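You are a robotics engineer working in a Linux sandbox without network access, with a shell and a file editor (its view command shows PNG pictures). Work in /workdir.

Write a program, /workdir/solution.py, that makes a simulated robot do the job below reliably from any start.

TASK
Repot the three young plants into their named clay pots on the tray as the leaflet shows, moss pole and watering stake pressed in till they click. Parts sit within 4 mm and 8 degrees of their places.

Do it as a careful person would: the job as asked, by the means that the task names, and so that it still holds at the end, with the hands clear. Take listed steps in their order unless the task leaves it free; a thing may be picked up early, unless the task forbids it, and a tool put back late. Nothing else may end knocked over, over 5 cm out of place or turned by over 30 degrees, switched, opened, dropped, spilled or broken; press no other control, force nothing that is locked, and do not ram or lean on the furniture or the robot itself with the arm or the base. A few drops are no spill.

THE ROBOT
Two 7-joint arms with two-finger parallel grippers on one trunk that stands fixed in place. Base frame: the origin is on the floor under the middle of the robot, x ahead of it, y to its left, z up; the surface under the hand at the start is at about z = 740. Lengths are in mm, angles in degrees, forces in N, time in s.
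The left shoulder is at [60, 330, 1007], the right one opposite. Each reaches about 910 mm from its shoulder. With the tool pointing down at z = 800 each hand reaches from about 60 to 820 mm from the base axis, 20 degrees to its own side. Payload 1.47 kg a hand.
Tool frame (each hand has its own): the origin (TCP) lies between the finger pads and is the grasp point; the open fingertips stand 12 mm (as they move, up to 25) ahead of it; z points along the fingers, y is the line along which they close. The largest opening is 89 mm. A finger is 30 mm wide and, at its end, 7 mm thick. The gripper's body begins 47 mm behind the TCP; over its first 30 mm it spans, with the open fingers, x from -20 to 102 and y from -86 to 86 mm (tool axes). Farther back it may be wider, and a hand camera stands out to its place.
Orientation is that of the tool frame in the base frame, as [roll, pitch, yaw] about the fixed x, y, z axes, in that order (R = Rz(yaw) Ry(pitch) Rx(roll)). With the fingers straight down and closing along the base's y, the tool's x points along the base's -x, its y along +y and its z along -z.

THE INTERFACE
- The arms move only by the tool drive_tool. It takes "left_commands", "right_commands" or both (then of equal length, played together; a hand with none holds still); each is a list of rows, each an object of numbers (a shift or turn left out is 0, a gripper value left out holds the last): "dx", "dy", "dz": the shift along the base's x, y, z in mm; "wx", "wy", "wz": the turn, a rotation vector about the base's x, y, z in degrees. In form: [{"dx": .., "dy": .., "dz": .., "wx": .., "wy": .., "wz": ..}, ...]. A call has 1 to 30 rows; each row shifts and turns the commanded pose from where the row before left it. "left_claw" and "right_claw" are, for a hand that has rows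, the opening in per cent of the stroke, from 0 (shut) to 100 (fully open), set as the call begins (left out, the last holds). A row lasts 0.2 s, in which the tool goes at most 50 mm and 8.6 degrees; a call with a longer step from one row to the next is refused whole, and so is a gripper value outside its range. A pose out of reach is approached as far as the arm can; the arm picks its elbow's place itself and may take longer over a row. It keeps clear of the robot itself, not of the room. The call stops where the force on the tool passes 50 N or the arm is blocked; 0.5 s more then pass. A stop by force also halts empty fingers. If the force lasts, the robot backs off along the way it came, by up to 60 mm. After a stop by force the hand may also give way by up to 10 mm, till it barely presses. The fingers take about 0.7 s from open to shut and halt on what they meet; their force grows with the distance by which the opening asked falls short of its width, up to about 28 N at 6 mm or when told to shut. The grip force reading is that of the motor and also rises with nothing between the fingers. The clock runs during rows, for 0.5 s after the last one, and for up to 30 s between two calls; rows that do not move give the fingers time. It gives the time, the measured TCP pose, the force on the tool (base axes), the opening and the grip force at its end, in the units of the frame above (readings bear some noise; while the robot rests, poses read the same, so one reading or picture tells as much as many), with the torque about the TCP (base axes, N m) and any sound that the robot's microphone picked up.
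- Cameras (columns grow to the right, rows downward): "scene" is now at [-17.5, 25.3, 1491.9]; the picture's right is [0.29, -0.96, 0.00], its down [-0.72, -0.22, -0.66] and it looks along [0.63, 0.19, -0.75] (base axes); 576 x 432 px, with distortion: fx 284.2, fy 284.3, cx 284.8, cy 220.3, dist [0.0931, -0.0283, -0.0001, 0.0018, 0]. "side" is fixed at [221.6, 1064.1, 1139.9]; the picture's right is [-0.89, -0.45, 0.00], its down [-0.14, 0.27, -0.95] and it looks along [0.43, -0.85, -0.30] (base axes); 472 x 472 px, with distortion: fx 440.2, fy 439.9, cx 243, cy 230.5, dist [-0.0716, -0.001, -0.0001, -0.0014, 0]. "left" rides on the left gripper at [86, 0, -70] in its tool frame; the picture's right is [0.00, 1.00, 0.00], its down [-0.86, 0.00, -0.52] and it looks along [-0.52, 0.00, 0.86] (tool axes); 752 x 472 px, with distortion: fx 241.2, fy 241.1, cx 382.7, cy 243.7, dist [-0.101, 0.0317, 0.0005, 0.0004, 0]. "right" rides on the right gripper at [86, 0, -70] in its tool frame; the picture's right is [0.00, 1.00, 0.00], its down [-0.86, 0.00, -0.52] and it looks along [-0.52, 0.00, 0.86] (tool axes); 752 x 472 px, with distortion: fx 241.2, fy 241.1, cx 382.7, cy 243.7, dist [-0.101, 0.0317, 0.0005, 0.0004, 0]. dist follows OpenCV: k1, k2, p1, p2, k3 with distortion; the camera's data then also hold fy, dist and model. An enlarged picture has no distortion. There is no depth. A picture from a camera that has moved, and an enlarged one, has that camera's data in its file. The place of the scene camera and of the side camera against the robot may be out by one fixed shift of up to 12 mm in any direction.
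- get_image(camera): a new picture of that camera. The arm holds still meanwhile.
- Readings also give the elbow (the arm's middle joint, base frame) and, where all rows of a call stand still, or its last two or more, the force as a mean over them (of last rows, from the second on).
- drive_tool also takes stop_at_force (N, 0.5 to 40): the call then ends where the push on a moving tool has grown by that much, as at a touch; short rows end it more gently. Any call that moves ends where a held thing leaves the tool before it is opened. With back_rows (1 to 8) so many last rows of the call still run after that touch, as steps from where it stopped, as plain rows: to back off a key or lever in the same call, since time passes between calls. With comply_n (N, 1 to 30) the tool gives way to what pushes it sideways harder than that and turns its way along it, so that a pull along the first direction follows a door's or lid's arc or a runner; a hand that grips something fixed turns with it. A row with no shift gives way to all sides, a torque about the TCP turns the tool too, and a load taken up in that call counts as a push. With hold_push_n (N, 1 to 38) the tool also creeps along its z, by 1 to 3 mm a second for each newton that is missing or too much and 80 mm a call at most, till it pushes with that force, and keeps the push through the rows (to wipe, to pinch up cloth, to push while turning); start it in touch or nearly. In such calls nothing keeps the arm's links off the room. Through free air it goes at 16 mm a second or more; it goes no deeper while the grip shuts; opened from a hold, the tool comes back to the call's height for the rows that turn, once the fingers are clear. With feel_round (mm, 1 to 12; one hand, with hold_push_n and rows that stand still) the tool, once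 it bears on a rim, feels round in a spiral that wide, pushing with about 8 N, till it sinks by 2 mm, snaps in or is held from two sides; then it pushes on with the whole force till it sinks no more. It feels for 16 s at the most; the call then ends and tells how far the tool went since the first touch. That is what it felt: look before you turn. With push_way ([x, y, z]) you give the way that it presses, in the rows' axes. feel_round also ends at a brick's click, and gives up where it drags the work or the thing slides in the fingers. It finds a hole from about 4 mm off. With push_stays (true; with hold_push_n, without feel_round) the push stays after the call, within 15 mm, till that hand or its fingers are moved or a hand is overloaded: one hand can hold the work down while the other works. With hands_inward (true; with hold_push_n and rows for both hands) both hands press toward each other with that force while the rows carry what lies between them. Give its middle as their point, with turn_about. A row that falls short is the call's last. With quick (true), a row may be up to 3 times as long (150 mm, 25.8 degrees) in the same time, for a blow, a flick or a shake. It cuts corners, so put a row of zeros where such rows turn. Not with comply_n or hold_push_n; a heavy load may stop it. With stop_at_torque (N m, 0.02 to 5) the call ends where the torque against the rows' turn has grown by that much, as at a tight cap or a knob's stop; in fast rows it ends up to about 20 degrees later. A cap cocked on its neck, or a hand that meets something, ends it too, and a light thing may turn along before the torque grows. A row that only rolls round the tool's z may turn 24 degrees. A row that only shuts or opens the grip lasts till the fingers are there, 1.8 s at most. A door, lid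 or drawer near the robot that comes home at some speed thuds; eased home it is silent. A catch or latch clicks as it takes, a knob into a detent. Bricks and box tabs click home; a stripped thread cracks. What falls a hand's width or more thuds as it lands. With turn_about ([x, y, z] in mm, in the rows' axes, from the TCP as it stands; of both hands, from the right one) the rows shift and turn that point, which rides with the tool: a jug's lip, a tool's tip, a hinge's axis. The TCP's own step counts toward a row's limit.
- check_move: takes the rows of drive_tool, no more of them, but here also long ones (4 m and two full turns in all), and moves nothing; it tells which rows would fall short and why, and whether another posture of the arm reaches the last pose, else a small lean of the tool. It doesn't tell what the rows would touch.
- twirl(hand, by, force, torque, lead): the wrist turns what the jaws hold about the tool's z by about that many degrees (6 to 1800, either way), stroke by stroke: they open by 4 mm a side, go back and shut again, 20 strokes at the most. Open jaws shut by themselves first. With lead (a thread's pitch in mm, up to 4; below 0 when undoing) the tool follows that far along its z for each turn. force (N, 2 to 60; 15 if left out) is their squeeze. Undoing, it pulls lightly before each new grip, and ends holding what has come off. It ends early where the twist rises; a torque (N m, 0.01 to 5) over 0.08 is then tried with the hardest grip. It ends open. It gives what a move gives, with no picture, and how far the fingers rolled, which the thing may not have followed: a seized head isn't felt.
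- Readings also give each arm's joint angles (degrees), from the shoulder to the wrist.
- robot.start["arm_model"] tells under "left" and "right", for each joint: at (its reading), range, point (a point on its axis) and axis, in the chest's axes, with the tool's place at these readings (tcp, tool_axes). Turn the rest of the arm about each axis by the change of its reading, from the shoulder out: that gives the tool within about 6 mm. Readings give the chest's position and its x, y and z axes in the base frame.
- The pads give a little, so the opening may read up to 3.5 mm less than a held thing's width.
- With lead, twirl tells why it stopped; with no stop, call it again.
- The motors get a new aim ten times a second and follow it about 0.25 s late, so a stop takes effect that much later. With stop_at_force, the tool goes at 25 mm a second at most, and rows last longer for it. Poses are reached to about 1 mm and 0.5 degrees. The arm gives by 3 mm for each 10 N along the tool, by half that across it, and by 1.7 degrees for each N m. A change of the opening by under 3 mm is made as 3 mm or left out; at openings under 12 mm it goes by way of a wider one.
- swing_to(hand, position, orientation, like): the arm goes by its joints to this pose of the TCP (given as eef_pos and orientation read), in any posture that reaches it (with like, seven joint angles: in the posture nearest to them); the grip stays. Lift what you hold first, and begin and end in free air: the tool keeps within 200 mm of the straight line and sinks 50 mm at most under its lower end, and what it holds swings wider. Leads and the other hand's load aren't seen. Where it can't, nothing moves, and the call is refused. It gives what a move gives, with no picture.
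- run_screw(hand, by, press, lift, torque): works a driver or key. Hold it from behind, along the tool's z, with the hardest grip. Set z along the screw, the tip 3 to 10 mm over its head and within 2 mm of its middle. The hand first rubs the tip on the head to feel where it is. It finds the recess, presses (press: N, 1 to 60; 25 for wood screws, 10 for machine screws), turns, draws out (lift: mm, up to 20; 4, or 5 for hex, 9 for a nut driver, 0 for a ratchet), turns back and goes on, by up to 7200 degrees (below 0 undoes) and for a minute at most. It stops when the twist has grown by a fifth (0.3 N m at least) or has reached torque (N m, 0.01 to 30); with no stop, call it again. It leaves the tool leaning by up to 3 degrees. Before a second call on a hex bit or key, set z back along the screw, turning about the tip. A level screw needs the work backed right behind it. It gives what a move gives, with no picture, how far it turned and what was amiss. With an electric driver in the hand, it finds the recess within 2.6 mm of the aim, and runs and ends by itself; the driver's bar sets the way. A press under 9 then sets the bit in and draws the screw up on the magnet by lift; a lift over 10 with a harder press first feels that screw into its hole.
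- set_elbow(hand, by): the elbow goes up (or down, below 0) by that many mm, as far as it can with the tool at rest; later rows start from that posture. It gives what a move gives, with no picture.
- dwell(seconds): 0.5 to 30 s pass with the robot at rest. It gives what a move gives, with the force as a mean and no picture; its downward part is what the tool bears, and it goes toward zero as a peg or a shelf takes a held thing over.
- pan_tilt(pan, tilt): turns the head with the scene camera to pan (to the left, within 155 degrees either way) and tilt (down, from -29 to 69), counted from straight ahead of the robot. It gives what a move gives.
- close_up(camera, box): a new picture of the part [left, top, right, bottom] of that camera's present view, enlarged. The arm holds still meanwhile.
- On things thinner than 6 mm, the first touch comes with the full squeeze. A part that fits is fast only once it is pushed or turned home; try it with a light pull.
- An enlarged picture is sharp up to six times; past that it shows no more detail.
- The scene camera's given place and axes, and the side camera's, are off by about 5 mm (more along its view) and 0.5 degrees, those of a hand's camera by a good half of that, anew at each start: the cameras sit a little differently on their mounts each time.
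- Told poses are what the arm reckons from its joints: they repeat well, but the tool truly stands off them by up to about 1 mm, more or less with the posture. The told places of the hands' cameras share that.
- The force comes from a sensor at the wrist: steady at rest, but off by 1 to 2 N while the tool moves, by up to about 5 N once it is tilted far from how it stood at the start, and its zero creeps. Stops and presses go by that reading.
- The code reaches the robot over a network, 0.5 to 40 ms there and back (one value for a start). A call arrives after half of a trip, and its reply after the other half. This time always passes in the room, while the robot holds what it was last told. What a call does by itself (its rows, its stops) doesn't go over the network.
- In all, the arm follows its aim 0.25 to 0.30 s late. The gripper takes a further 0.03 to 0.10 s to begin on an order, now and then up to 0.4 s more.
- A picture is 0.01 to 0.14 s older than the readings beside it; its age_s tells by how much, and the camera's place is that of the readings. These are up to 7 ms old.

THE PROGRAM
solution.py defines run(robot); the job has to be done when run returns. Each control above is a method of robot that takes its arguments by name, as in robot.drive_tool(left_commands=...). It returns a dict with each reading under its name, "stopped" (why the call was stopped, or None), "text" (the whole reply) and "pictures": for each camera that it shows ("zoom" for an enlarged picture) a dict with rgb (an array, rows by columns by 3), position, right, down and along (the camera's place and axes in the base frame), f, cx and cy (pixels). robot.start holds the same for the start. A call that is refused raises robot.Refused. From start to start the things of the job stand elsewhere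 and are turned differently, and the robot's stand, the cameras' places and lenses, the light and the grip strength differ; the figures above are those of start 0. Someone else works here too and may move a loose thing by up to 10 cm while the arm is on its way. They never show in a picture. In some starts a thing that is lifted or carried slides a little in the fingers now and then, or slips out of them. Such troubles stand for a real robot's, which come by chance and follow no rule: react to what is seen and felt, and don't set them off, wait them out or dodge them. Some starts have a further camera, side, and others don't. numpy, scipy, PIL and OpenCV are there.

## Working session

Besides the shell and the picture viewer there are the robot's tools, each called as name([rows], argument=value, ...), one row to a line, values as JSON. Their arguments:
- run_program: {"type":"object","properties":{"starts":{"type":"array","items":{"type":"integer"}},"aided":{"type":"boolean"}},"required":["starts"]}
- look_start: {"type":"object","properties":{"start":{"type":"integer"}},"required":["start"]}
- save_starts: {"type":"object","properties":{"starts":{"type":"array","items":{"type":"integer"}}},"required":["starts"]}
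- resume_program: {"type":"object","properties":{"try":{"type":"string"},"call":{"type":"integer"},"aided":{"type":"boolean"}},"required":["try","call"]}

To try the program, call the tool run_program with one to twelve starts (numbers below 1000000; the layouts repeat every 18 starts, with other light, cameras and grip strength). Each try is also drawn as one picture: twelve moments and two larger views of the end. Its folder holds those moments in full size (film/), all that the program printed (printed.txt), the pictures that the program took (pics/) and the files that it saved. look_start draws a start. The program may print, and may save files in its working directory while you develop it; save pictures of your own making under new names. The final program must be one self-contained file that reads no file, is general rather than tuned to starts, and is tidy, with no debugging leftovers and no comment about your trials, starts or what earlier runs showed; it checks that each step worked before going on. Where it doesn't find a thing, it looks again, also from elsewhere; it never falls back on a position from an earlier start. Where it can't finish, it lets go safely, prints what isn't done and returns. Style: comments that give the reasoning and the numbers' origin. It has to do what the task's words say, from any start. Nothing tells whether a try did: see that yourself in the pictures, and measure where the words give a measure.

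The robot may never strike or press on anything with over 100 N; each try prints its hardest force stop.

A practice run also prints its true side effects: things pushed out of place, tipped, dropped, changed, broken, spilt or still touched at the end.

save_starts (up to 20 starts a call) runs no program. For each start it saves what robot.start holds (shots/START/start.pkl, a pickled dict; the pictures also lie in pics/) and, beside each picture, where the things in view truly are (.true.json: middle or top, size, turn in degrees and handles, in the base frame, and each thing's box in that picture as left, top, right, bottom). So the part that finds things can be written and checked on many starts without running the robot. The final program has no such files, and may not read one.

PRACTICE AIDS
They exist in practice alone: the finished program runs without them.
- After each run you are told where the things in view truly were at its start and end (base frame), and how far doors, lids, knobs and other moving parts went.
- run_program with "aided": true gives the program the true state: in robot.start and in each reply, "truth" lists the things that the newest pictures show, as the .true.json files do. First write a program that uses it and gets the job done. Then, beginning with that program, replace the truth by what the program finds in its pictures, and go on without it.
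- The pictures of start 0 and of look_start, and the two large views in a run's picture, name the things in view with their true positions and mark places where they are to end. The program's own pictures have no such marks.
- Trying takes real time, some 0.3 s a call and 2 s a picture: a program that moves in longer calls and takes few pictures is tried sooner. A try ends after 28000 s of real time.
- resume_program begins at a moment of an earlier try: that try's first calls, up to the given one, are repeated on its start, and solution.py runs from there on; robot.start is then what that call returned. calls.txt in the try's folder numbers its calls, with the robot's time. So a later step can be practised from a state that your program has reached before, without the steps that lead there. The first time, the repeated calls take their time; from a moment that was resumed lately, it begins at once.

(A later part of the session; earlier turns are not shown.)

```bash
cd /workdir && cat src/40_camera.py src/45_fit.py src/50_things.py
```

```text
# ---------------------------------------------------------------- pictures

class View:
    """A picture with its camera: place is the pose of the axes right, down, along."""

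    def __init__(self, picture, correction=None):
        self.rgb = np.ascontiguousarray(picture["rgb"], np.uint8)
        self.height, self.width = self.rgb.shape[:2]
        axes = np.array([picture["right"], picture["down"], picture["along"]], float).T
        self.told = pose(picture["position"], Rotation.from_matrix(axes).as_matrix())
        self.place = self.told if correction is None else self.told @ correction
        self.focal = np.array([picture["f"], picture.get("fy", picture["f"])], float)
        self.centre = np.array([picture["cx"], picture["cy"]], float)
        self.dist = np.array(picture.get("dist", np.zeros(5)), float)
        self.smooth = cv2.GaussianBlur(self.rgb.astype(np.float32), (0, 0), 0.7)

    @property
    def eye(self):
        return self.place[:3, 3]

    def pixels(self, points):
        """Pixels of points in the base frame; those behind or far beside the lens come out off the picture."""
        local = (np.asarray(points, float) - self.eye) @ self.place[:3, :3]
        depth = np.maximum(local[..., 2], 1e-3)
        x, y = local[..., 0] / depth, local[..., 1] / depth
        r2 = x * x + y * y
        k1, k2, p1, p2, k3 = self.dist
        wide = r2 > (5.0 if k2 >= 0 else 2.5)
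        r2 = np.where(wide, 0, r2)
        gain = 1 + r2 * (k1 + r2 * (k2 + r2 * k3))
        bent = np.stack([x * gain + 2 * p1 * x * y + p2 * (r2 + 2 * x * x),
                         y * gain + p1 * (r2 + 2 * y * y) + 2 * p2 * x * y], -1)
        return np.where(wide[..., None], -1e4, bent * self.focal + self.centre)

    def inside(self, pixels, margin=1.0):
        return np.all((pixels >= margin) & (pixels <= np.array([self.width, self.height]) - 1 - margin), axis=-1)

    def colours(self, pixels):
        grid = np.asarray(pixels, np.float32)
        flat = grid.reshape(-1, 2)
        padded = np.resize(flat, ((len(flat) + 999) // 1000, 1000, 2))
        out = cv2.remap(self.smooth, padded, None, cv2.INTER_LINEAR, borderMode=cv2.BORDER_REPLICATE)
        return out.reshape(-1, 3)[:len(flat)].reshape(grid.shape[:-1] + (3,))

    def rays(self, pixels):
        matrix = np.array([[self.focal[0], 0, self.centre[0]], [0, self.focal[1], self.centre[1]], [0, 0, 1]])
        flat = cv2.undistortPointsIter(np.asarray(pixels, float).reshape(-1, 1, 2), matrix, self.dist, None, None,
                                       (cv2.TERM_CRITERIA_COUNT, 30, 0)).reshape(-1, 2)
        return unit(np.c_[flat, np.ones(len(flat))] @ self.place[:3, :3].T)

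    def on_level(self, pixels, z):
        rays = self.rays(pixels)
        return self.eye + rays * ((z - self.eye[2]) / rays[:, 2:])

    def scale(self, point):
        """Millimetres to a pixel at that point."""
        return float((np.asarray(point) - self.eye) @ self.place[:3, 2]) / self.focal[0]

    def hidden(self, points):
        return np.zeros(len(points), bool)


# ---------------------------------------------------------------- fitting known outlines to pictures
# An outline is an array of rows: point, direction of the edge, direction across it, and a sign:
# +1 if the picture gets lighter that way, -1 if darker, 0 if any change of colour will do.

def circle_outline(radius, z, sign=0, count=60, centre=(0, 0)):
    points = ring(radius, z, count, centre)
    outward = ring(1.0, 0.0, count)
    return np.c_[points, np.cross(UP, outward), outward, np.full(count, sign)]


def line_outline(start, end, across, sign=0, count=12):
    start, end = np.array(start, float), np.array(end, float)
    return np.c_[np.linspace(start, end, count), np.tile(np.r_[unit(end - start), across, sign], (count, 1))]


def flank_outline(eye, foot, top, sign=0, count=12, centre=(0, 0)):
    """The two sides of an upright cone, (radius, z) at its foot and top, as seen from eye."""
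    (r0, z0), (r1, z1) = foot, top
    offset = np.array([eye[0] - centre[0], eye[1] - centre[1]])
    cosine = (r0 + (r1 - r0) * (eye[2] - z0) / (z1 - z0)) / max(norm(offset), 1e-6)
    if abs(cosine) > 0.97:
        return np.zeros((0, 10))
    middle = np.array([centre[0], centre[1], 0.0])
    sides = [heading(bearing(offset) + way * np.degrees(np.arccos(cosine))) for way in (1, -1)]
    return np.vstack([line_outline(middle + r0 * d + z0 * UP, middle + r1 * d + z1 * UP, d, sign, count) for d in sides])


def edge_profiles(view, T, outline, reach):
    """For each point of the outline: its pixel, the normal there, and the edge strength at each step along it."""
    points = apply(T, outline[:, :3])
    pixels = view.pixels(points)
    tangent = unit(view.pixels(points + 0.3 * outline[:, 3:6] @ T[:3, :3].T) - pixels)
    normal = tangent[:, ::-1] * (1, -1)
    across = view.pixels(points + 0.3 * outline[:, 6:9] @ T[:3, :3].T) - pixels
    normal *= np.where(np.sum(normal * across, 1) < 0, -1, 1)[:, None]
    steps = np.arange(-reach - 1.0, reach + 1.1)
    along = pixels[:, None] + steps[None, :, None] * normal[:, None]
    colour = sum(view.colours(along + k * tangent[:, None]) for k in (-1.5, 0, 1.5)) / 3
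    # Contrast relative to the brightness, so that dim and bright pictures count alike.
    change = (colour[:, 2:] - colour[:, :-2]) / (colour[:, 1:-1].mean(-1, keepdims=True) + 40)
    sign = outline[:, 9:]
    strength = np.where(sign == 0, np.linalg.norm(change, axis=-1) / np.sqrt(3), sign * change.mean(-1))
    seen = view.inside(pixels, 2) & ~view.hidden(points)
    return pixels, normal, strength * seen[:, None], seen


def find_edges(view, T, outline, reach):
    """The nearest clear edge to each point of the outline: (pixel, normal, found, in view)."""
    pixels, normal, strength, seen = edge_profiles(view, T, outline, reach)
    steps = np.arange(-reach, reach + 1.0)
    inner = strength[:, 1:-1]
    peak = (inner >= strength[:, :-2]) & (inner > strength[:, 2:]) & (inner > 0.022)
    merit = np.where(peak, np.sqrt(np.clip(inner, 0, 0.25)) * np.exp(-0.5 * (steps[1:-1] / reach) ** 2 * 2), 0)
    best = merit.argmax(1) + 1
    a, b, c = (strength[np.arange(len(best)), best + k] for k in (-1, 0, 1))
    offset = steps[best] + np.clip(0.5 * (a - c) / np.minimum(a - 2 * b + c, -1e-9), -0.5, 0.5)
    return pixels + offset[:, None] * normal, normal, merit.max(1) > 0, seen


def nudged(T, change, pivot):
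    """T shifted by change[:3] and turned by change[3:] (degrees, base axes) about its own point pivot."""
    turn = Rotation.from_rotvec(np.radians(change[3:])).as_matrix()
    about = apply(T, pivot)
    return pose(about + change[:3] + turn @ (T[:3, 3] - about), turn @ T[:3, :3])


def fit_outline(views, T, outline_for, spread, reaches, pivot=(0, 0, 0)):
    """Moves T till the outline lies on the pictures' edges. outline_for(eye) gives the outline for a camera at
    that place in the thing's frame; spread is how far each of the six freedoms may be off (mm, degrees);
    reaches are the search widths in mm, round by round. Gives the pose and the share of the outline in view
    that met an edge."""
    spread = np.maximum(np.array(spread, float), 1e-3)
    change, share = np.zeros(6), 0.0
    for reach in reaches:
        now = nudged(T, change, pivot)
        matches, in_view = [], 0
        for view in views:
            outline = outline_for(apply(inverse(now), view.eye))
            size = view.scale(apply(now, pivot))
            if len(outline) == 0 or size <= 0:
                continue
            width = int(np.clip(np.ceil(reach / size), 3, 70))
            target, normal, found, seen = find_edges(view, now, outline, width)
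            in_view += seen.sum()
            if found.any():
                matches.append((view, outline[found, :3], target[found], normal[found], max(size, 0.3), size))
        if sum(len(match[1]) for match in matches) < 12:
            return now, 0.0

        def misses(trial):
            at = nudged(T, trial, pivot)
            return np.concatenate([np.sum((view.pixels(apply(at, points)) - target) * normal, 1) * size / grain
                                   for view, points, target, normal, grain, size in matches])

        for softness in (reach / 0.8, reach / 1.6, reach / 3.2):
            miss = misses(change)
            slope = np.stack([(misses(change + 0.02 * step) - miss) / 0.02 for step in np.eye(6)], 1)
            weight = 0.25 / (1 + (miss / max(softness, 1.0)) ** 2) ** 2
            change = change - np.linalg.solve(slope.T @ (slope * weight[:, None]) + np.diag(spread ** -2.0),
                                              slope.T @ (weight * miss) + change / spread ** 2)
        share = float(np.sum(np.abs(misses(change)) < 1.6)) / max(in_view, 1)
    return nudged(T, change, pivot), share


def slide_outline(view, T, outline, span, step, level=True):
    """Tries T at every shift within span (in the level plane, else across the view) and keeps the one whose
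    outline has the most edge under it: a start for fit_outline that is free of nearby false edges."""
    ticks = np.arange(-span, span + step / 2, step)
    axes = np.eye(3)[:2] if level else view.place[:3, :2].T
    shifts = np.stack(np.meshgrid(ticks, ticks), -1).reshape(-1, 2) @ axes
    _, normal, _, _ = edge_profiles(view, T, outline, 1)
    points = apply(T, outline[:, :3])
    pixels = view.pixels(points[None] + shifts[:, None])
    gap = max(1.2, 0.6 * step / view.scale(points.mean(0)))
    outer, inner = view.colours(pixels + gap * normal), view.colours(pixels - gap * normal)
    change = (outer - inner) / ((outer + inner).mean(-1, keepdims=True) / 2 + 40)
    sign = outline[:, 9]
    strength = np.where(sign == 0, np.linalg.norm(change, axis=-1) / np.sqrt(3), sign * change.mean(-1))
    merit = (np.clip(strength, -0.1, 0.2) * view.inside(pixels, 2))[:, ~view.hidden(points)].sum(1)
    return shifted(T, shifts[merit.argmax()])


def draw_outline(view, T, outline, image=None, colour=(255, 0, 255)):
    image = view.rgb.copy() if image is None else image
    points = apply(T, outline[:, :3])
    for (u, v), h in zip(view.pixels(points), view.hidden(points)):
        if abs(u) < 5000 and abs(v) < 5000:
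            cv2.circle(image, (int(u * 16), int(v * 16)), 16, (0, 0, 255) if h else colour, -1, cv2.LINE_AA, 4)
    return image


# ---------------------------------------------------------------- the parts
# Sizes are measured on close pictures. Each part's frame stands at the middle of its foot.

BENCH = 740.0


def lathe(profile, centre=(0, 0), spacing=4.0):
    """Surface points of a profile [(radius, z), ...] turned about the vertical."""
    steps = [np.linspace(a, b, int(norm(np.subtract(a, b)) / spacing) + 2)[:-1] for a, b in zip(profile, profile[1:])]
    return np.vstack([ring(r, z, int(2 * np.pi * r / spacing) + 1, centre) for r, z in np.vstack(steps + [profile[-1:]])])


def sheet(corner, edge_a, edge_b, spacing=5.0):
    a, b = (np.linspace(0, 1, int(norm(edge) / spacing) + 2) for edge in (edge_a, edge_b))
    return (np.array(corner, float) + a[:, None, None] * edge_a + b[None, :, None] * edge_b).reshape(-1, 3)


def walls(length, width, height):
    corners = np.array([(1, 1, 0), (-1, 1, 0), (-1, -1, 0), (1, -1, 0), (1, 1, 0)]) * (length / 2, width / 2, 0)
    return np.vstack([sheet(a, b - a, height * UP) for a, b in zip(corners, corners[1:])])


def stalk(*joints, radius=2.5):
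    line = np.vstack([np.linspace(a, b, int(norm(np.subtract(a, b)) / 4) + 2) for a, b in zip(joints, joints[1:])])
    return (line[:, None] + ring(radius, 0, 5)).reshape(-1, 3)


def leaf(middle, half_length, half_width):
    """An oval blade, 5 mm thick to cover its curl."""
    flat = lathe([(0, 0), (1, 0)], spacing=0.15)
    blade = np.array(middle, float) + flat[:, :1] * half_length + flat[:, 1:2] * half_width
    return np.vstack([blade + side * unit(np.cross(half_length, half_width)) for side in (-2.5, 2.5)])


def as_balls(points, radius=2.0, grain=11.0):
    _, first = np.unique(np.round(points / grain), axis=0, return_index=True)
    return np.c_[points[first], np.full(len(first), radius)]


class Thing:
    """A part on the bench. T is its pose as last seen. A part that is carried also has: width, the gap of the
    fingers on it; gape and release, their gap on the way in and out; lift, the rise that frees it; turns, the yaws that look alike."""

    turns = (0.0,)
    drop, guarded = 0.0, 16.0

    def __init__(self, name, cloud):
        self.name, self.cloud, self.balls = name, cloud, as_balls(cloud)
        self.T, self.table = None, None

    @property
    def at(self):
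        return self.T[:3, 3]

    def points(self):
        return apply(self.T, self.cloud)

    def lift_at(self, T):
        """The straight rise that frees the part where it stands, at T."""
        return self.lifts[int(T[2, 3] > BENCH + 7)]

    def grip_table(self):
        """The tool's poses on the part, and how much each is disliked."""
        if self.table is None:
            self.table = [np.array(column) for column in zip(*self.grips())]
        return self.table


class Tray(Thing):
    """Its x runs to the right along the rings, as in the leaflet."""

    PITCH, FLOOR = 135.0, 4.0

    def __init__(self):
        rings = [lathe([(38, 4), (40, 12), (45, 12)], (k * self.PITCH, 0)) for k in (-1, 0, 1)]
        super().__init__("tray", np.vstack([walls(410, 125, 20), *rings]))

    def ring(self, k):
        return self.T @ pose((k * self.PITCH, 0, self.FLOOR))


class Pack(Thing):
    """Its x runs from the elephant ear's cup to the monstera's."""

    PITCH, FLOOR = 115.0, 8.0

    def __init__(self):
        cups = [lathe([(35, 4), (44, 68), (47.5, 71), (47, 75), (44, 75)], (k * self.PITCH, 0)) for k in (-1, 0, 1)]
        super().__init__("nursery pack", np.vstack([walls(321, 80, 4), *cups]))

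    def cup(self, k):
        return self.T @ pose((k * self.PITCH, 0, self.FLOOR))


class Block(Thing):
    """Its x runs from the stake's hole to the pole's."""

    def __init__(self):
        top = sheet((-52, -20, 38), np.array([104, 0, 0]), np.array([0, 40, 0]))
        super().__init__("cane block", np.vstack([walls(116, 60, 5), walls(104, 40, 38), top]))

    def hole(self, k):
        return self.T @ pose((30 * k, 0, 6))


class Pot(Thing):
    """Too wide for the jaws, so it is pinched by its rim. Its two labels face its y and -y."""

    FLOOR, HEIGHT = 8.0, 101.0
    width, gape, release, lifts, turns = 10.0, 30.0, 26.0, (35.0, 35.0), (0.0, 180.0)

    def __init__(self, name):
        super().__init__(name, lathe([(0, 8), (31, 8), (48.7, 100), (53, 101), (54.5, 98), (54, 82), (49, 81), (35.7, 0)]))

    def grips(self):
        """The pads lie along the wall, which leans by 10 degrees; about their normal the hand may tilt freely."""
        for azimuth in range(0, 360, 15):
            for tilt in (0, 15, -15, 30, -30, 45, -45):
                for roll in (0, 180):
                    axes = rot((1, 0, 0), -10) @ tool_axes(0, tilt, roll)
                    yield upright(0, 0, 0, azimuth) @ pose((0, 50.3, 95), axes), (tilt / 40) ** 2


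class Disc(Thing):
    THICK = 6.0
    drop = 20.0
    width, gape, release, lifts, turns = 12.0, 32.0, 19.0, (35.0, 90.0), np.arange(0.0, 360, 30)

    def __init__(self):
        super().__init__("drain disc", lathe([(28, 0), (28, 6), (6, 6), (6, 28), (4, 31), (0, 31)], spacing=3.0))

    def grips(self):
        """The fingertips take only the top 10 mm of the peg, so that they reach as deep into the pot as can be."""
        for azimuth in range(0, 360, 30):
            for tilt in (0, 8, 16, 24, 40, 55, 65):
                for roll in (0, 180):
                    axes = tool_axes(azimuth, tilt, roll)
                    yield pose((0, 0, 21 + tilt / 7), axes) @ pose((0, 0, tilt / 5.5 - tip_reach(self.width))), (tilt / 30) ** 2


class Plant(Thing):
    """A root ball with a stout stub to hold it by; the leaves lean toward its -y."""

    SOIL, SOCKET = 68.0, (0.0, 22.0)
    guarded = 36.0
    width, gape, release, lifts = 17.0, 48.0, 44.0, (40.0, 105.0)

    def __init__(self, name, stub, leaves, stalks):
        self.stub = stub
        self.leaves = np.vstack([leaf(*map(np.array, blade)) for blade in leaves])
        self.stalks = np.vstack([stalk(*joints) for joints in stalks])
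        self.ball = lathe([(0, 0), (30, 0), (41, 68), (0, 72)])
        super().__init__(name, np.vstack([self.ball, lathe([(8.5, 70), (8.5, 135), (0, 135)], stub), self.leaves, self.stalks]))

    def grips(self):
        shapes = [(45, 110), (60, 104), (60, 114), (68, 104), (75, 100), (75, 110), (82, 104), (82, 112), (90, 110)]
        tools = np.array([pose((*self.stub, z), tool_axes(azimuth, tilt, roll)) @ pose((0, 0, -10))
                          for azimuth in range(0, 360, 15) for tilt, z in shapes for roll in (0, 180)])
        gaps = Space([self.leaves, self.ball], -1000).gaps(placed(tools, hand_balls(self.width)))
        return [(tool, 0.0) for tool, gap in zip(tools, gaps) if gap > 2.5]


class Cane(Thing):
    """The moss pole or the watering stake: a peg of 32 mm under a body that is held near its top."""

    PEG = 32.0
    guarded = 44.0
    turns = np.arange(0.0, 360, 15)

    def __init__(self, name, body, lift):
        super().__init__(name, lathe([(0, 0), (5, 4), (5, self.PEG), *body, (0, body[-1][1])], spacing=3.0))
        self.radius, self.length = body[-1]
        self.lifts = (50.0, lift)
        self.width = 2 * self.radius
        self.gape, self.release = self.width + 26, self.width + 14

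    def grips(self):
        for azimuth in range(0, 360, 15):
            for tilt in (0, 15, 30, 45, 60, 75):
                for roll in (0, 180):
                    yield pose((0, 0, self.length - 14), tool_axes(azimuth, tilt, roll)) @ pose((0, 0, -5)), (tilt / 60) ** 2


def make_plants():
    """Leaves as (middle, half length, half width) and stalks as their bends, traced from pictures all round."""
    return [Plant("monstera", (0, -8),
                  [((0, -37, 195), (0, -14, -29), (26, 0, 0)), ((-31, -27, 152), (-5, -13, -24), (12, -16, 0)),
                   ((28, -28, 165), (7, -14, -29), (14, 16, 0))],
                  [[(-3, -14, 76), (-20, -20, 130), (-26, -20, 165)], [(3, -14, 76), (20, -20, 130), (24, -20, 185)],
                   [(0, -15, 76), (0, -24, 140), (0, -26, 205)]]),
            Plant("money tree", (0, 8),
                  [((0, -37, 210), (0, -23, -3), (23, 0, 0)), ((-27, -24, 177), (-16, -14, -5), (15, -18, 0)),
                   ((28, -23, 187), (17, -14, -5), (15, 18, 0))],
                  [[(0, 3, 120), (0, -8, 160), (0, -20, 210)], [(-4, 3, 120), (-17, -8, 155), (-22, -17, 180)],
                   [(4, 3, 120), (14, -7, 160), (20, -15, 190)]]),
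            Plant("elephant ear", (0, -12),
                  [((-11, -46, 209), (-2, -13, -39), (28, -9, 0)), ((22, -33, 168), (4, -12, -32), (18, 9, 0))],
                  [[(-2, -17, 72), (-8, -27, 140), (-9, -32, 212)], [(3, -17, 72), (14, -25, 140), (20, -25, 190)]])]
```

```bash
cd /workdir && cat src/60_routes.py src/65_hands.py
```

```text
# ---------------------------------------------------------------- routes

class Space:
    """What a hand and its load have to keep clear of: a cloud of surface points, and the bench."""

    def __init__(self, clouds, bench):
        self.tree = cKDTree(np.vstack(clouds), balanced_tree=False)
        self.bench = bench

    def gaps(self, balls, floor=True):
        """The least gap for each set of balls [n, m, 4]; gaps over 40 mm all count as 40."""
        centres, radii = balls[..., :3], balls[..., 3]
        gap = np.full(radii.shape, 40.0)
        for part, widest in ((radii <= 14, 14), (radii > 14, 62)):
            if part.any():
                gap[part] = self.tree.query(centres[part], distance_upper_bound=widest + 40)[0] - radii[part]
        if floor:
            gap = np.minimum(gap, centres[..., 2] - radii - self.bench)
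        return np.minimum(gap.min(-1), 40.0)


def placed(tools, balls):
    tools = np.asarray(tools).reshape(-1, 4, 4)
    centres = np.einsum("nij,mj->nmi", tools[:, :3, :3], balls[:, :3]) + tools[:, None, :3, 3]
    return np.concatenate([centres, np.broadcast_to(balls[None, :, 3:], centres.shape[:2] + (1,))], -1)


class Leg:
    """A straight move. A level leg turns about the vertical, which keeps a load upright; any other
    turns the fingers' direction the short way and rolls about it. laps adds whole turns."""

    def __init__(self, start, end, level=False, laps=0):
        self.start, self.end, self.level, self.laps = start, end, level, laps
        A, B = start[:3, :3], end[:3, :3]
        self.axis = UP if level else A[:, 2]
        moved = B @ A.T @ self.axis
        cross = np.cross(self.axis, moved)
        self.swing = unit(cross) * np.arctan2(norm(cross), self.axis @ moved)
        rest = Rotation.from_rotvec(-self.swing).as_matrix() @ B @ A.T
        self.twist = Rotation.from_matrix(rest).as_rotvec() @ self.axis + 2 * np.pi * laps
        self.length = norm(end[:3, 3] - start[:3, 3])
        self.angle = np.degrees(np.hypot(self.twist, norm(self.swing)))

    def at(self, shares):
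        shares = np.asarray(shares, float)[:, None]
        turn = Rotation.from_rotvec(shares * self.swing) * Rotation.from_rotvec(shares * self.twist * self.axis)
        tools = np.tile(np.eye(4), (len(shares), 1, 1))
        tools[:, :3, :3] = turn.as_matrix() @ self.start[:3, :3]
        tools[:, :3, 3] = self.start[:3, 3] + shares * (self.end[:3, 3] - self.start[:3, 3])
        return tools

    def steps(self, shift=14.0, turn=4.0):
        count = int(max(1, np.ceil(self.length / shift), np.ceil(self.angle / turn)))
        return self.at(np.arange(1, count + 1) / count)

    def paced(self, shift, turn):
        """One pose a row, the first and last rows shorter so that nothing is jerked."""
        need = max(self.length / shift, self.angle / turn, 0.01)
        count = int(np.ceil(need + 1)) if need > 1 else 1 + (need > 0.4)
        pace = np.minimum(1.0, np.minimum(np.arange(count) + 1, count - np.arange(count)) / 2)
        return self.at(np.cumsum(pace) / pace.sum())

    def effort(self):
        return np.hypot(self.length, 4 * self.angle) + 40


def chain_of(poses, level=False):
    return [Leg(a, b, level) for a, b in zip(poses, poses[1:])]


def reversed_legs(legs):
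    return [Leg(leg.end, leg.start, leg.level, leg.laps * -1) for leg in legs[::-1]]


class Router:
    """Tries ways for one arm, with the given balls round its tool, on the model of the arm and the bench."""

    MARGIN = 15.0
    # A swing sinks by 50 mm at most, and the tallest part tops out at 1020.
    HIGH = 1130.0

    def __init__(self, kinematics, space, balls):
        self.kinematics, self.space, self.balls = kinematics, space, balls
        self.ends = []

    def set_ends(self, *poses):
        """Right over these poses the way may be as tight as they are; the margin grows with the distance."""
        self.ends = [(T[:2, 3], min(self.space.gaps(placed(T, self.balls))[0] - 1.5, 4.0)) for T in poses]

    def trace(self, q, legs):
        """The arm's angles after the legs, or None if it can't follow them."""
        for leg in legs:
            trail = self.kinematics.follow(q, leg.steps())
            if trail is None or np.linalg.norm(trail[2] - self.kinematics.shoulder, axis=1).max() > self.kinematics.stretch - 2.5:
                return None
            if np.any(self.space.gaps(arm_balls(leg.steps(), *trail[1:])) < 6):
                return None
            q = trail[0][-1]
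        return q

    def clear(self, legs):
        tools = np.concatenate([leg.steps() for leg in legs])
        need = np.full(len(tools), self.MARGIN)
        for position, gap in self.ends:
            need = np.minimum(need, gap + 0.15 * np.linalg.norm(tools[:, :2, 3] - position, axis=1))
        return all(np.all(self.space.gaps(placed(tools[part], self.balls)) >= need[part])
                   for part in (slice(len(tools) // 2, len(tools) // 2 + 1), slice(None, None, 5), slice(None)))

    def inward(self, T, by):
        return shifted(T, by * unit((self.kinematics.shoulder - T[:3, 3]) * (1, 1, 0)))

    def climbs(self, q, start):
        """Ways from start up into free air, the plainest first, each with the angles at its top."""
        self.set_ends(start)
        if start[2, 3] > self.HIGH - 5:
            yield [], q
        for back, rise in ((0, 0), (0, 60), (50, 0), (0, 130), (50, 60), (100, 0), (100, 100)):
            knee = shifted(start @ pose((0, 0, -back)), rise * UP)
            for pull in (0, 70, 140, 220):
                top = self.inward(shifted(knee, max(self.HIGH - knee[2, 3], 10) * UP), pull)
                legs = chain_of([start, knee, top] if back or rise else [start, top])
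                end = self.trace(q, legs) if top[0, 3] > 230 and self.clear(legs) else None
                if end is not None:
                    yield legs, end

    def descents(self, poses):
        """Ways down from free air through the poses, found backward from a good posture at the last one:
        (angles at the top, legs to the first pose, angles at the last)."""
        onward = chain_of(poses)
        for posture in self.kinematics.postures(poses[-1]):
            q = self.trace(posture, reversed_legs(onward))
            for legs, top in self.climbs(q, poses[0]) if q is not None else ():
                end = self.trace(top, reversed_legs(legs) + onward)
                if end is not None:
                    yield top, reversed_legs(legs), end
                    break

    def carry(self, q, start, goal, then):
        """A way that keeps the load upright: straight, or up, across and down, also bowed toward the shoulder.
        From its end the arm has to be able to follow the poses in then."""
        self.set_ends(start, goal)
        heights = max(start[2, 3], goal[2, 3]) + np.array([0, 40, 80, 125, 175, 230, 290])
        for whole in sorted((Leg(start, goal, True, laps) for laps in (0, 1, -1)), key=Leg.effort)[:2]:
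            routes, failures = [], 0
            for height in heights:
                a, b = (shifted(T, (height - T[2, 3]) * UP) for T in (start, goal))
                for bow in (0, 80, 160, -70):
                    middle = self.inward(whole.at([0.5])[0], bow)
                    middle[2, 3] = height
                    routes += [[start, first, middle, last, goal] for first in (start, a) for last in (goal, b)]
            routes = np.array(routes)
            routes = routes[np.isfinite(self.kinematics.best(routes[:, 1:4], 12.0)[-1]).reshape(-1, 3).all(1)]
            spans = np.linalg.norm(np.diff(routes[..., :3, 3], axis=1), axis=-1)
            for k in np.argsort((spans + 30 * (spans > 0.5)).sum(1)):
                legs = [leg for leg in chain_of(routes[k], True) if leg.length > 0.5 or leg.angle > 0.2]
                if failures < 5 and legs and self.clear(legs):
                    if self.trace(q, legs + chain_of([goal, *then])) is not None:
                        return legs
                    failures += 1
        return None


# ---------------------------------------------------------------- moving a hand

class Trouble(Exception):
    """A step did not go as it should."""


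class Hand:
    STROKE = 88.8

    def __init__(self, rig, name, side):
        self.rig, self.name, self.side = rig, name, side
        self.kinematics = Kinematics(rig.state["arm_model"][name], np.array(rig.state["chest position"]))
        self.gape = self.STROKE
        self.load, self.hold = None, None
        # Beside the bench, where the arm hides nothing from the head and is out of the other's way.
        self.rest = pose((220, 660 * side, 1120), tool_axes(50 * side, 20, 90 * side))

    def reading(self, key):
        return np.array(self.rig.state[f"{self.name}_{key}"], float)

    @property
    def tool(self):
        return pose(self.reading("eef_pos"), Rotation.from_euler("xyz", self.reading("orientation"), degrees=True).as_matrix())

    @property
    def angles(self):
        return self.reading("joint angles")

    @property
    def opening(self):
        return float(self.reading("opening"))

    def balls(self):
        if self.load is None:
            return hand_balls(self.gape)
        return np.vstack([hand_balls(self.load.width), placed(self.hold, self.load.balls)[0]])

    def call(self, rows, **options):
        self.rig.state = self.rig.robot.drive_tool(**{self.name + "_commands": rows}, **options)
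        if self.load is not None:
            self.load.T = self.tool @ self.hold
        return self.rig.state["stopped"]

    def drive(self, tools, **options):
        """Through the poses, one a row, and one row at rest. Gives why it was stopped, or None."""
        tools = [self.tool, *tools]
        rows = [dict(zip(("dx", "dy", "dz", "wx", "wy", "wz"), np.r_[b[:3, 3] - a[:3, 3], turn_between(a, b)].tolist()))
                for a, b in zip(tools, tools[1:])] + [{}]
        for part in np.array_split(np.array(rows), (len(rows) + 29) // 30):
            stopped = self.call(list(part), **options)
            if stopped:
                return stopped
        return None

    def follow(self, legs, pace=(44.0, 7.8), **options):
        stopped = self.drive([tool for leg in legs for tool in leg.paced(*pace)], **options)
        if stopped:
            raise Trouble(f"the {self.name} arm was stopped: {stopped}")
        if norm(self.tool[:3, 3] - legs[-1].end[:3, 3]) > 8 or norm(turn_between(self.tool, legs[-1].end)) > 4:
            raise Trouble(f"the {self.name} arm fell short")

    def glide(self, goal, pace=(22.0, 5.0), **options):
        self.follow([Leg(self.tool, goal)], pace, **options)

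    def settle(self, goal):
        """A move ends up to 1.5 mm off; a second, short one takes that out."""
        for _ in range(2):
            if norm(self.tool[:3, 3] - goal[:3, 3]) > 0.5 or norm(turn_between(self.tool, goal)) > 0.25:
                self.glide(goal)

    def feel(self, goal, force, step=5.0):
        """Straight toward goal till the push grows by force. True if something was touched."""
        return bool(self.drive(Leg(self.tool, goal).steps(step, 2.0), stop_at_force=force))

    def claw(self, gape):
        return {self.name + "_claw": float(np.clip(100 * gape / self.STROKE, 0, 100))}

    def set_claw(self, gape):
        self.gape = gape
        self.call([{}], **self.claw(gape))

    def swing(self, angles):
        goal = self.kinematics.chain(angles)[0]
        orientation = Rotation.from_matrix(goal[:3, :3]).as_euler("xyz", degrees=True)
        self.rig.state = self.rig.robot.swing_to(hand=self.name, position=goal[:3, 3].tolist(),
                                                 orientation=orientation.tolist(), like=np.array(angles).tolist())
        if self.rig.state["stopped"]:
            raise Trouble(f"the {self.name} arm was stopped: {self.rig.state['stopped']}")
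```

```bash
cd /workdir && cat src/70_plans.py src/80_job.py
```

```text
# ---------------------------------------------------------------- choosing a grip

class Bench:
    """The parts as last seen, and the fixed things round them."""

    def __init__(self):
        self.tray, self.pack, self.block = Tray(), Pack(), Block()
        self.pots = [Pot(name + " pot") for name in ("terracotta", "cream", "slate")]
        self.discs = [Disc() for _ in range(3)]
        self.plants = make_plants()
        self.pole = Cane("moss pole", [(12.3, 32), (12.3, 222)], 205.0)
        self.stake = Cane("watering stake", [(8, 32), (8, 76), (14, 94), (14, 124)], 70.0)
        self.things = [self.tray, self.pack, self.block, *self.pots, *self.discs, *self.plants, self.pole, self.stake]
        self.fixed = []

    def space(self, without=()):
        return Space(self.fixed + [thing.points() for thing in self.things if thing.T is not None and thing not in without], BENCH)


class Move:
    """One part carried by one hand: the tool's pose in the part's frame, where the part is set down,
    and the ways (in the tool's frame) by which the open hand comes and leaves."""

    def __init__(self, hand, thing, grip, target, way_in, way_out):
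        self.hand, self.thing, self.grip, self.target = hand, thing, grip, target
        self.way_in, self.way_out, self.descent = way_in, way_out, None

    def pick_poses(self):
        grasp = self.thing.T @ self.grip
        return [grasp @ pose(self.way_in), grasp, shifted(grasp, self.thing.lift_at(self.thing.T) * UP)]

    def put_poses(self, target=None, grip=None):
        target, grip = self.target if target is None else target, self.grip if grip is None else grip
        return [shifted(target @ grip, self.thing.lift_at(target) * UP), target @ grip, target @ grip @ pose(self.way_out)]


class Planner:
    WAY, LEAST_GAP = 70.0, 2.0

    def __init__(self, bench, thing):
        self.bench, self.thing = bench, thing
        self.grips, self.dislike = thing.grip_table()
        self.others, self.own = bench.space(without=[thing]), Space([thing.cloud], -1000)
        self.known = {}

    def access(self, k, T, gape):
        """With the part at T: the least gap round the hand at grip k, on its best way to it, and that way."""
        grip = self.grips[k]
        key = (np.round(T @ grip, 2) + 0.0).tobytes(), gape
            opened, shut = hand_balls(gape), hand_balls(self.thing.width)
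            gap, best = self.others.gaps(placed(T @ grip, opened))[0], (-1.0, None)
            if gap >= self.LEAST_GAP:
                rising = [shifted(T @ grip, z * UP) for z in np.linspace(0, self.thing.lift_at(T), 4)]
                gap = min(gap, self.others.gaps(placed(rising, shut)).min())
                for way in (-grip[:3, 2], unit(UP - grip[:3, 2]), unit(-grip[:3, 2] * (1, 1, 0.01)), UP):
                    path = np.array([shifted(grip, share * self.WAY * way) for share in (0, 0.1, 0.2, 0.35, 0.5, 0.75, 1)])
                    least = min(gap, self.own.gaps(placed(path, opened)).min(), self.others.gaps(placed(T @ path, opened)).min())
                    if least > best[0] + 1.0:
                        best = (least, self.WAY * way @ grip[:3, :3])
                    if least > min(gap - 1, 7):
                        break
            self.known[key] = best

    def comfort(self, hand, places, which):
        """The arm's cost [place, grip] for the grips which, at the place and lifted off it."""
        cost = self.posture_cost(hand, [*places, *(shifted(T, self.thing.lift_at(T) * UP) for T in places)], which)
        return np.maximum(cost[:len(places)], cost[len(places):])

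    def posture_cost(self, hand, places, which):
        """Inf where the arm can't reach or its links would touch something."""
        tools = (np.array(places)[:, None] @ self.grips[which][None]).reshape(-1, 4, 4)
        # On a round part many pairs of place and grip come to the same pose of the tool.
        _, first, same = np.unique(np.round(tools, 2).reshape(-1, 16) + 0.0, axis=0, return_index=True, return_inverse=True)
        tools = tools[first]
        cost = np.full(len(tools), np.inf)
        flange = tools[:, :3, 3] - norm(hand.kinematics.hand) * tools[:, :3, 2]
        near = np.flatnonzero(np.linalg.norm(flange - hand.kinematics.shoulder, axis=1) < hand.kinematics.stretch + 80)
        for part in np.array_split(near, len(near) // 500 + 1) if len(near) else ():
            _, elbows, wrists, forearms, value = hand.kinematics.best(tools[part], 12.0)
            fine = np.isfinite(value)
            if fine.any():
                links = arm_balls(tools[part[fine]], elbows[fine], wrists[fine], forearms[fine])
                cost[part[fine]] = np.where(self.others.gaps(links) > 8, value[fine], np.inf)
        return cost[same.ravel()].reshape(len(places), -1)

    @staticmethod
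    def tightness(gap):
        return (max(10.0 - gap, 0.0) / 3.5) ** 2

    def moves(self, hands, source, targets, surcharge=None, enough=25):
        """The best moves from source to any of the targets, as (cost, move)."""
        candidates, everything = [], np.arange(len(self.grips))
        for hand, extra in hands:
            first = self.comfort(hand, [source], everything)[0] + self.dislike + extra
            which = np.flatnonzero(np.isfinite(first))
            if len(which):
                turn = np.array([wrap(yaw_of(target) - yaw_of(source)) / 150 for target in targets]) ** 2
                cost = first[which] + self.comfort(hand, targets, which) + (turn + (0 if surcharge is None else surcharge))[:, None]
                candidates += [(cost[j, i], hand, which[i], j) for j, i in zip(*np.nonzero(np.isfinite(cost)))]
        found = []
        for cost, hand, k, j in sorted(candidates, key=lambda entry: entry[0]):
            if len(found) >= enough and (cost > found[0][0] or len(found) >= 6 * enough):
                break
            gap_in, way_in = self.access(k, source, self.thing.gape)
            if gap_in >= self.LEAST_GAP:
                gap_out, way_out = self.access(k, targets[j], self.thing.release)
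                if gap_out >= self.LEAST_GAP:
                    move = Move(hand, self.thing, self.grips[k], targets[j], way_in, way_out)
                    found.append((cost + self.tightness(gap_in) + self.tightness(gap_out), move))
                    found.sort(key=lambda entry: entry[0])
        return found

    def usable(self, hands, places, gape, count):
        """The count best grips at any of the places, as (cost, hand, k)."""
        candidates, found = [], []
        for hand, extra in hands:
            cost = self.comfort(hand, places, np.arange(len(self.grips))) + self.dislike + extra
            candidates += [(cost[j, k], hand, k, j) for j, k in zip(*np.nonzero(np.isfinite(cost)))]
        for cost, hand, k, j in sorted(candidates, key=lambda entry: entry[0]):
            if len(found) >= count and cost > found[count - 1][0]:
                break
            gap, _ = self.access(k, places[j], gape)
            if gap >= self.LEAST_GAP and not any(entry[1:] == (hand, k) for entry in found):
                found.append((cost + self.tightness(gap), hand, k))
                found.sort(key=lambda entry: entry[0])
        return found[:count]

    def stopovers(self, hands, source, targets):
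        """Where no one grip serves both ends: the best moves to a free spot of the bench, from which a second
        grip takes the part to its place."""
        spots = np.array([(x, y, BENCH) for x in (400, 470, 540, 610) for y in range(-180, 400, 70)])
        column = np.array([[(*spot[:2], BENCH + z, 60) for z in (30, 130, 230)] for spot in spots])
        spots = spots[self.others.gaps(column, floor=False) > 20]
        places = [upright(*spot, yaw) for spot in spots for yaw in (range(0, 360, 30) if len(self.thing.turns) < 3 else [0])]
        ends = [self.usable(hands, [source], self.thing.gape, 14), self.usable(hands, targets, self.thing.release, 14)]
        if not (places and all(ends)):
            return []
        costs = [np.stack([cost + self.comfort(hand, places, [k])[:, 0] for cost, hand, k in end], 1) for end in ends]
        total, found = costs[0].min(1) + costs[1].min(1), []
        for j in np.argsort(total)[:40]:
            picks = []
            for end, cost, gape in zip(ends, costs, (self.thing.release, self.thing.gape)):
                picks += [(cost[j, i], *end[i][1:]) for i in np.argsort(cost[j])[:3] if np.isfinite(cost[j, i])
                          and self.access(end[i][2], places[j], gape)[0] >= self.LEAST_GAP][:1]
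            if len(picks) == 2:
                _, hand, k = picks[0]
                move = Move(hand, self.thing, self.grips[k], places[j], self.access(k, source, self.thing.gape)[1],
                            self.access(k, places[j], self.thing.release)[1])
                found.append((picks[0][0] + picks[1][0], move))
                if len(found) >= 8:
                    break
        return sorted(found, key=lambda entry: entry[0])

    def rehearsed(self, move):
        """True if the arm can be led through the whole move, from free air on."""
        kinematics, pick, put = move.hand.kinematics, move.pick_poses(), move.put_poses()
        loaded = np.vstack([hand_balls(self.thing.width), placed(inverse(move.grip), self.thing.balls)[0]])
        for move.descent in Router(kinematics, self.bench.space(), hand_balls(self.thing.gape)).descents(pick):
            if Router(kinematics, self.others, loaded).carry(move.descent[2], pick[2], put[0], put[1:]):
                return True
        return False


# ---------------------------------------------------------------- the job

class Job:
    def __init__(self, robot):
        self.robot, self.state = robot, robot.start
        self.hands = [Hand(self, "left", 1), Hand(self, "right", -1)]
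        self.bench = Bench()

    def router(self, hand):
        return Router(hand.kinematics, self.bench.space(without=[hand.load]), hand.balls())

    def rise(self, hand):
        legs, _ = next(self.router(hand).climbs(hand.angles, hand.tool), (None, None))
        if legs is None:
            raise Trouble(f"no free way up for the {hand.name} hand")
        if legs:
            hand.follow(legs)

    def swing(self, hand, angles):
        self.rise(hand)
        hand.swing(angles)

    def park(self, hand):
        if norm(hand.tool[:3, 3] - hand.rest[:3, 3]) > 20:
            self.swing(hand, hand.kinematics.postures(hand.rest)[0])

    def plan(self, thing, place):
        planner = Planner(self.bench, thing)
        hands = [(hand, 0.5 * (norm(hand.tool[:3, 3] - hand.rest[:3, 3]) < 20)) for hand in self.hands]
        targets = [place @ upright(0, 0, thing.drop, turn) for turn in thing.turns]
        for cost, move in planner.moves(hands, thing.T, targets)[:8]:
            if planner.rehearsed(move):
                return move, True
        for cost, move in planner.stopovers(hands, thing.T, targets):
            move.target = shifted(move.target, 0 * UP)
            if planner.rehearsed(move):
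                return move, False
        raise Trouble(f"no grip found for the {thing.name}")

    def pick(self, move):
        hand, thing = move.hand, move.thing
        for other in self.hands:
            if other is not hand:
                self.park(other)
        top, legs, _ = move.descent
        self.swing(hand, top)
        hand.gape = thing.gape
        hand.follow(legs, **hand.claw(thing.gape))
        self.eyes.before_pick(hand, thing)
        entry, grasp, lifted = move.pick_poses()
        hand.glide(Leg(entry, grasp).at([0.55])[0])
        if hand.feel(grasp, 5.0):
            raise Trouble(f"the fingers met something on their way to the {thing.name}")
        hand.settle(grasp)
        hand.set_claw(0)
        if not thing.width - 4.5 < hand.opening < thing.width + 14:
            raise Trouble(f"the fingers did not close on the {thing.name}")
        hand.load, hand.hold = thing, inverse(hand.tool) @ thing.T
        self.eyes.gripped(hand)
        if hand.feel(shifted(hand.tool, 20 * UP), 14.0):
            raise Trouble(f"the {thing.name} sticks")
        hand.glide(lifted)
        self.eyes.lifted(hand)

    def put(self, move, final):
        hand, thing = move.hand, move.thing
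        above, seat, out = move.put_poses(grip=inverse(hand.hold))
        legs = self.router(hand).carry(hand.angles, hand.tool, above, [seat])
        if legs is None:
            raise Trouble(f"no free way to carry the {thing.name}")
        hand.follow(legs, (32.0, 7.0))
        self.eyes.before_put(hand, move, final)
        above, seat, out = move.put_poses(grip=inverse(hand.hold))
        near = shifted(seat, thing.guarded * UP)
        hand.glide(near)
        hand.settle(near)
        self.eyes.near_put(hand)
        if isinstance(thing, Cane) and final:
            self.press(hand, seat)
        elif thing.drop and final:
            hand.feel(seat, 3.0)
        else:
            hand.feel(shifted(seat, -4 * UP), 5.0, 3.0)
        self.eyes.seated(hand, seat)
        hand.load = None
        hand.set_claw(thing.release)
        if final:
            thing.T = shifted(thing.T, -thing.drop * UP)
        out = hand.tool @ pose(move.way_out)
        hand.feel(Leg(hand.tool, out).at([0.3])[0], 6.0)
        hand.glide(out)
        self.eyes.after_put(hand, thing)

    def press(self, hand, seat):
        hand.feel(shifted(seat, -6 * UP), 3.0, 3.0)
        for force in (6, 8, 10, 10):
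            self.eyes.seated(hand, seat)
            hand.feel(shifted(hand.tool, (seat[2, 3] - 12 - hand.tool[2, 3]) * UP), force, 2.0)

    def bring(self, thing, place):
        for _ in range(2):
            move, final = self.plan(thing, place)
            self.pick(move)
            self.put(move, final)
            if final:
                return

    def work(self):
        bench = self.bench
        self.eyes.survey()
        for k, pot in enumerate(bench.pots):
            self.bring(pot, bench.tray.ring(k - 1))
        for disc, pot in zip(sorted(bench.discs, key=lambda disc: -disc.at[1]), bench.pots):
            self.bring(disc, upright(*pot.at + Pot.FLOOR * UP, yaw_of(bench.tray.T)))
        for k in (2, 1, 0):
            self.bring(bench.plants[k], upright(*bench.pots[k].at + (Pot.FLOOR + Disc.THICK) * UP, yaw_of(bench.tray.T) + 110 * (k == 2)))
        for cane, plant in ((bench.pole, bench.plants[0]), (bench.stake, bench.plants[2])):
            self.bring(cane, plant.T @ pose((*Plant.SOCKET, Plant.SOIL + 4 - Cane.PEG)))
        for hand in self.hands:
            self.park(hand)
```

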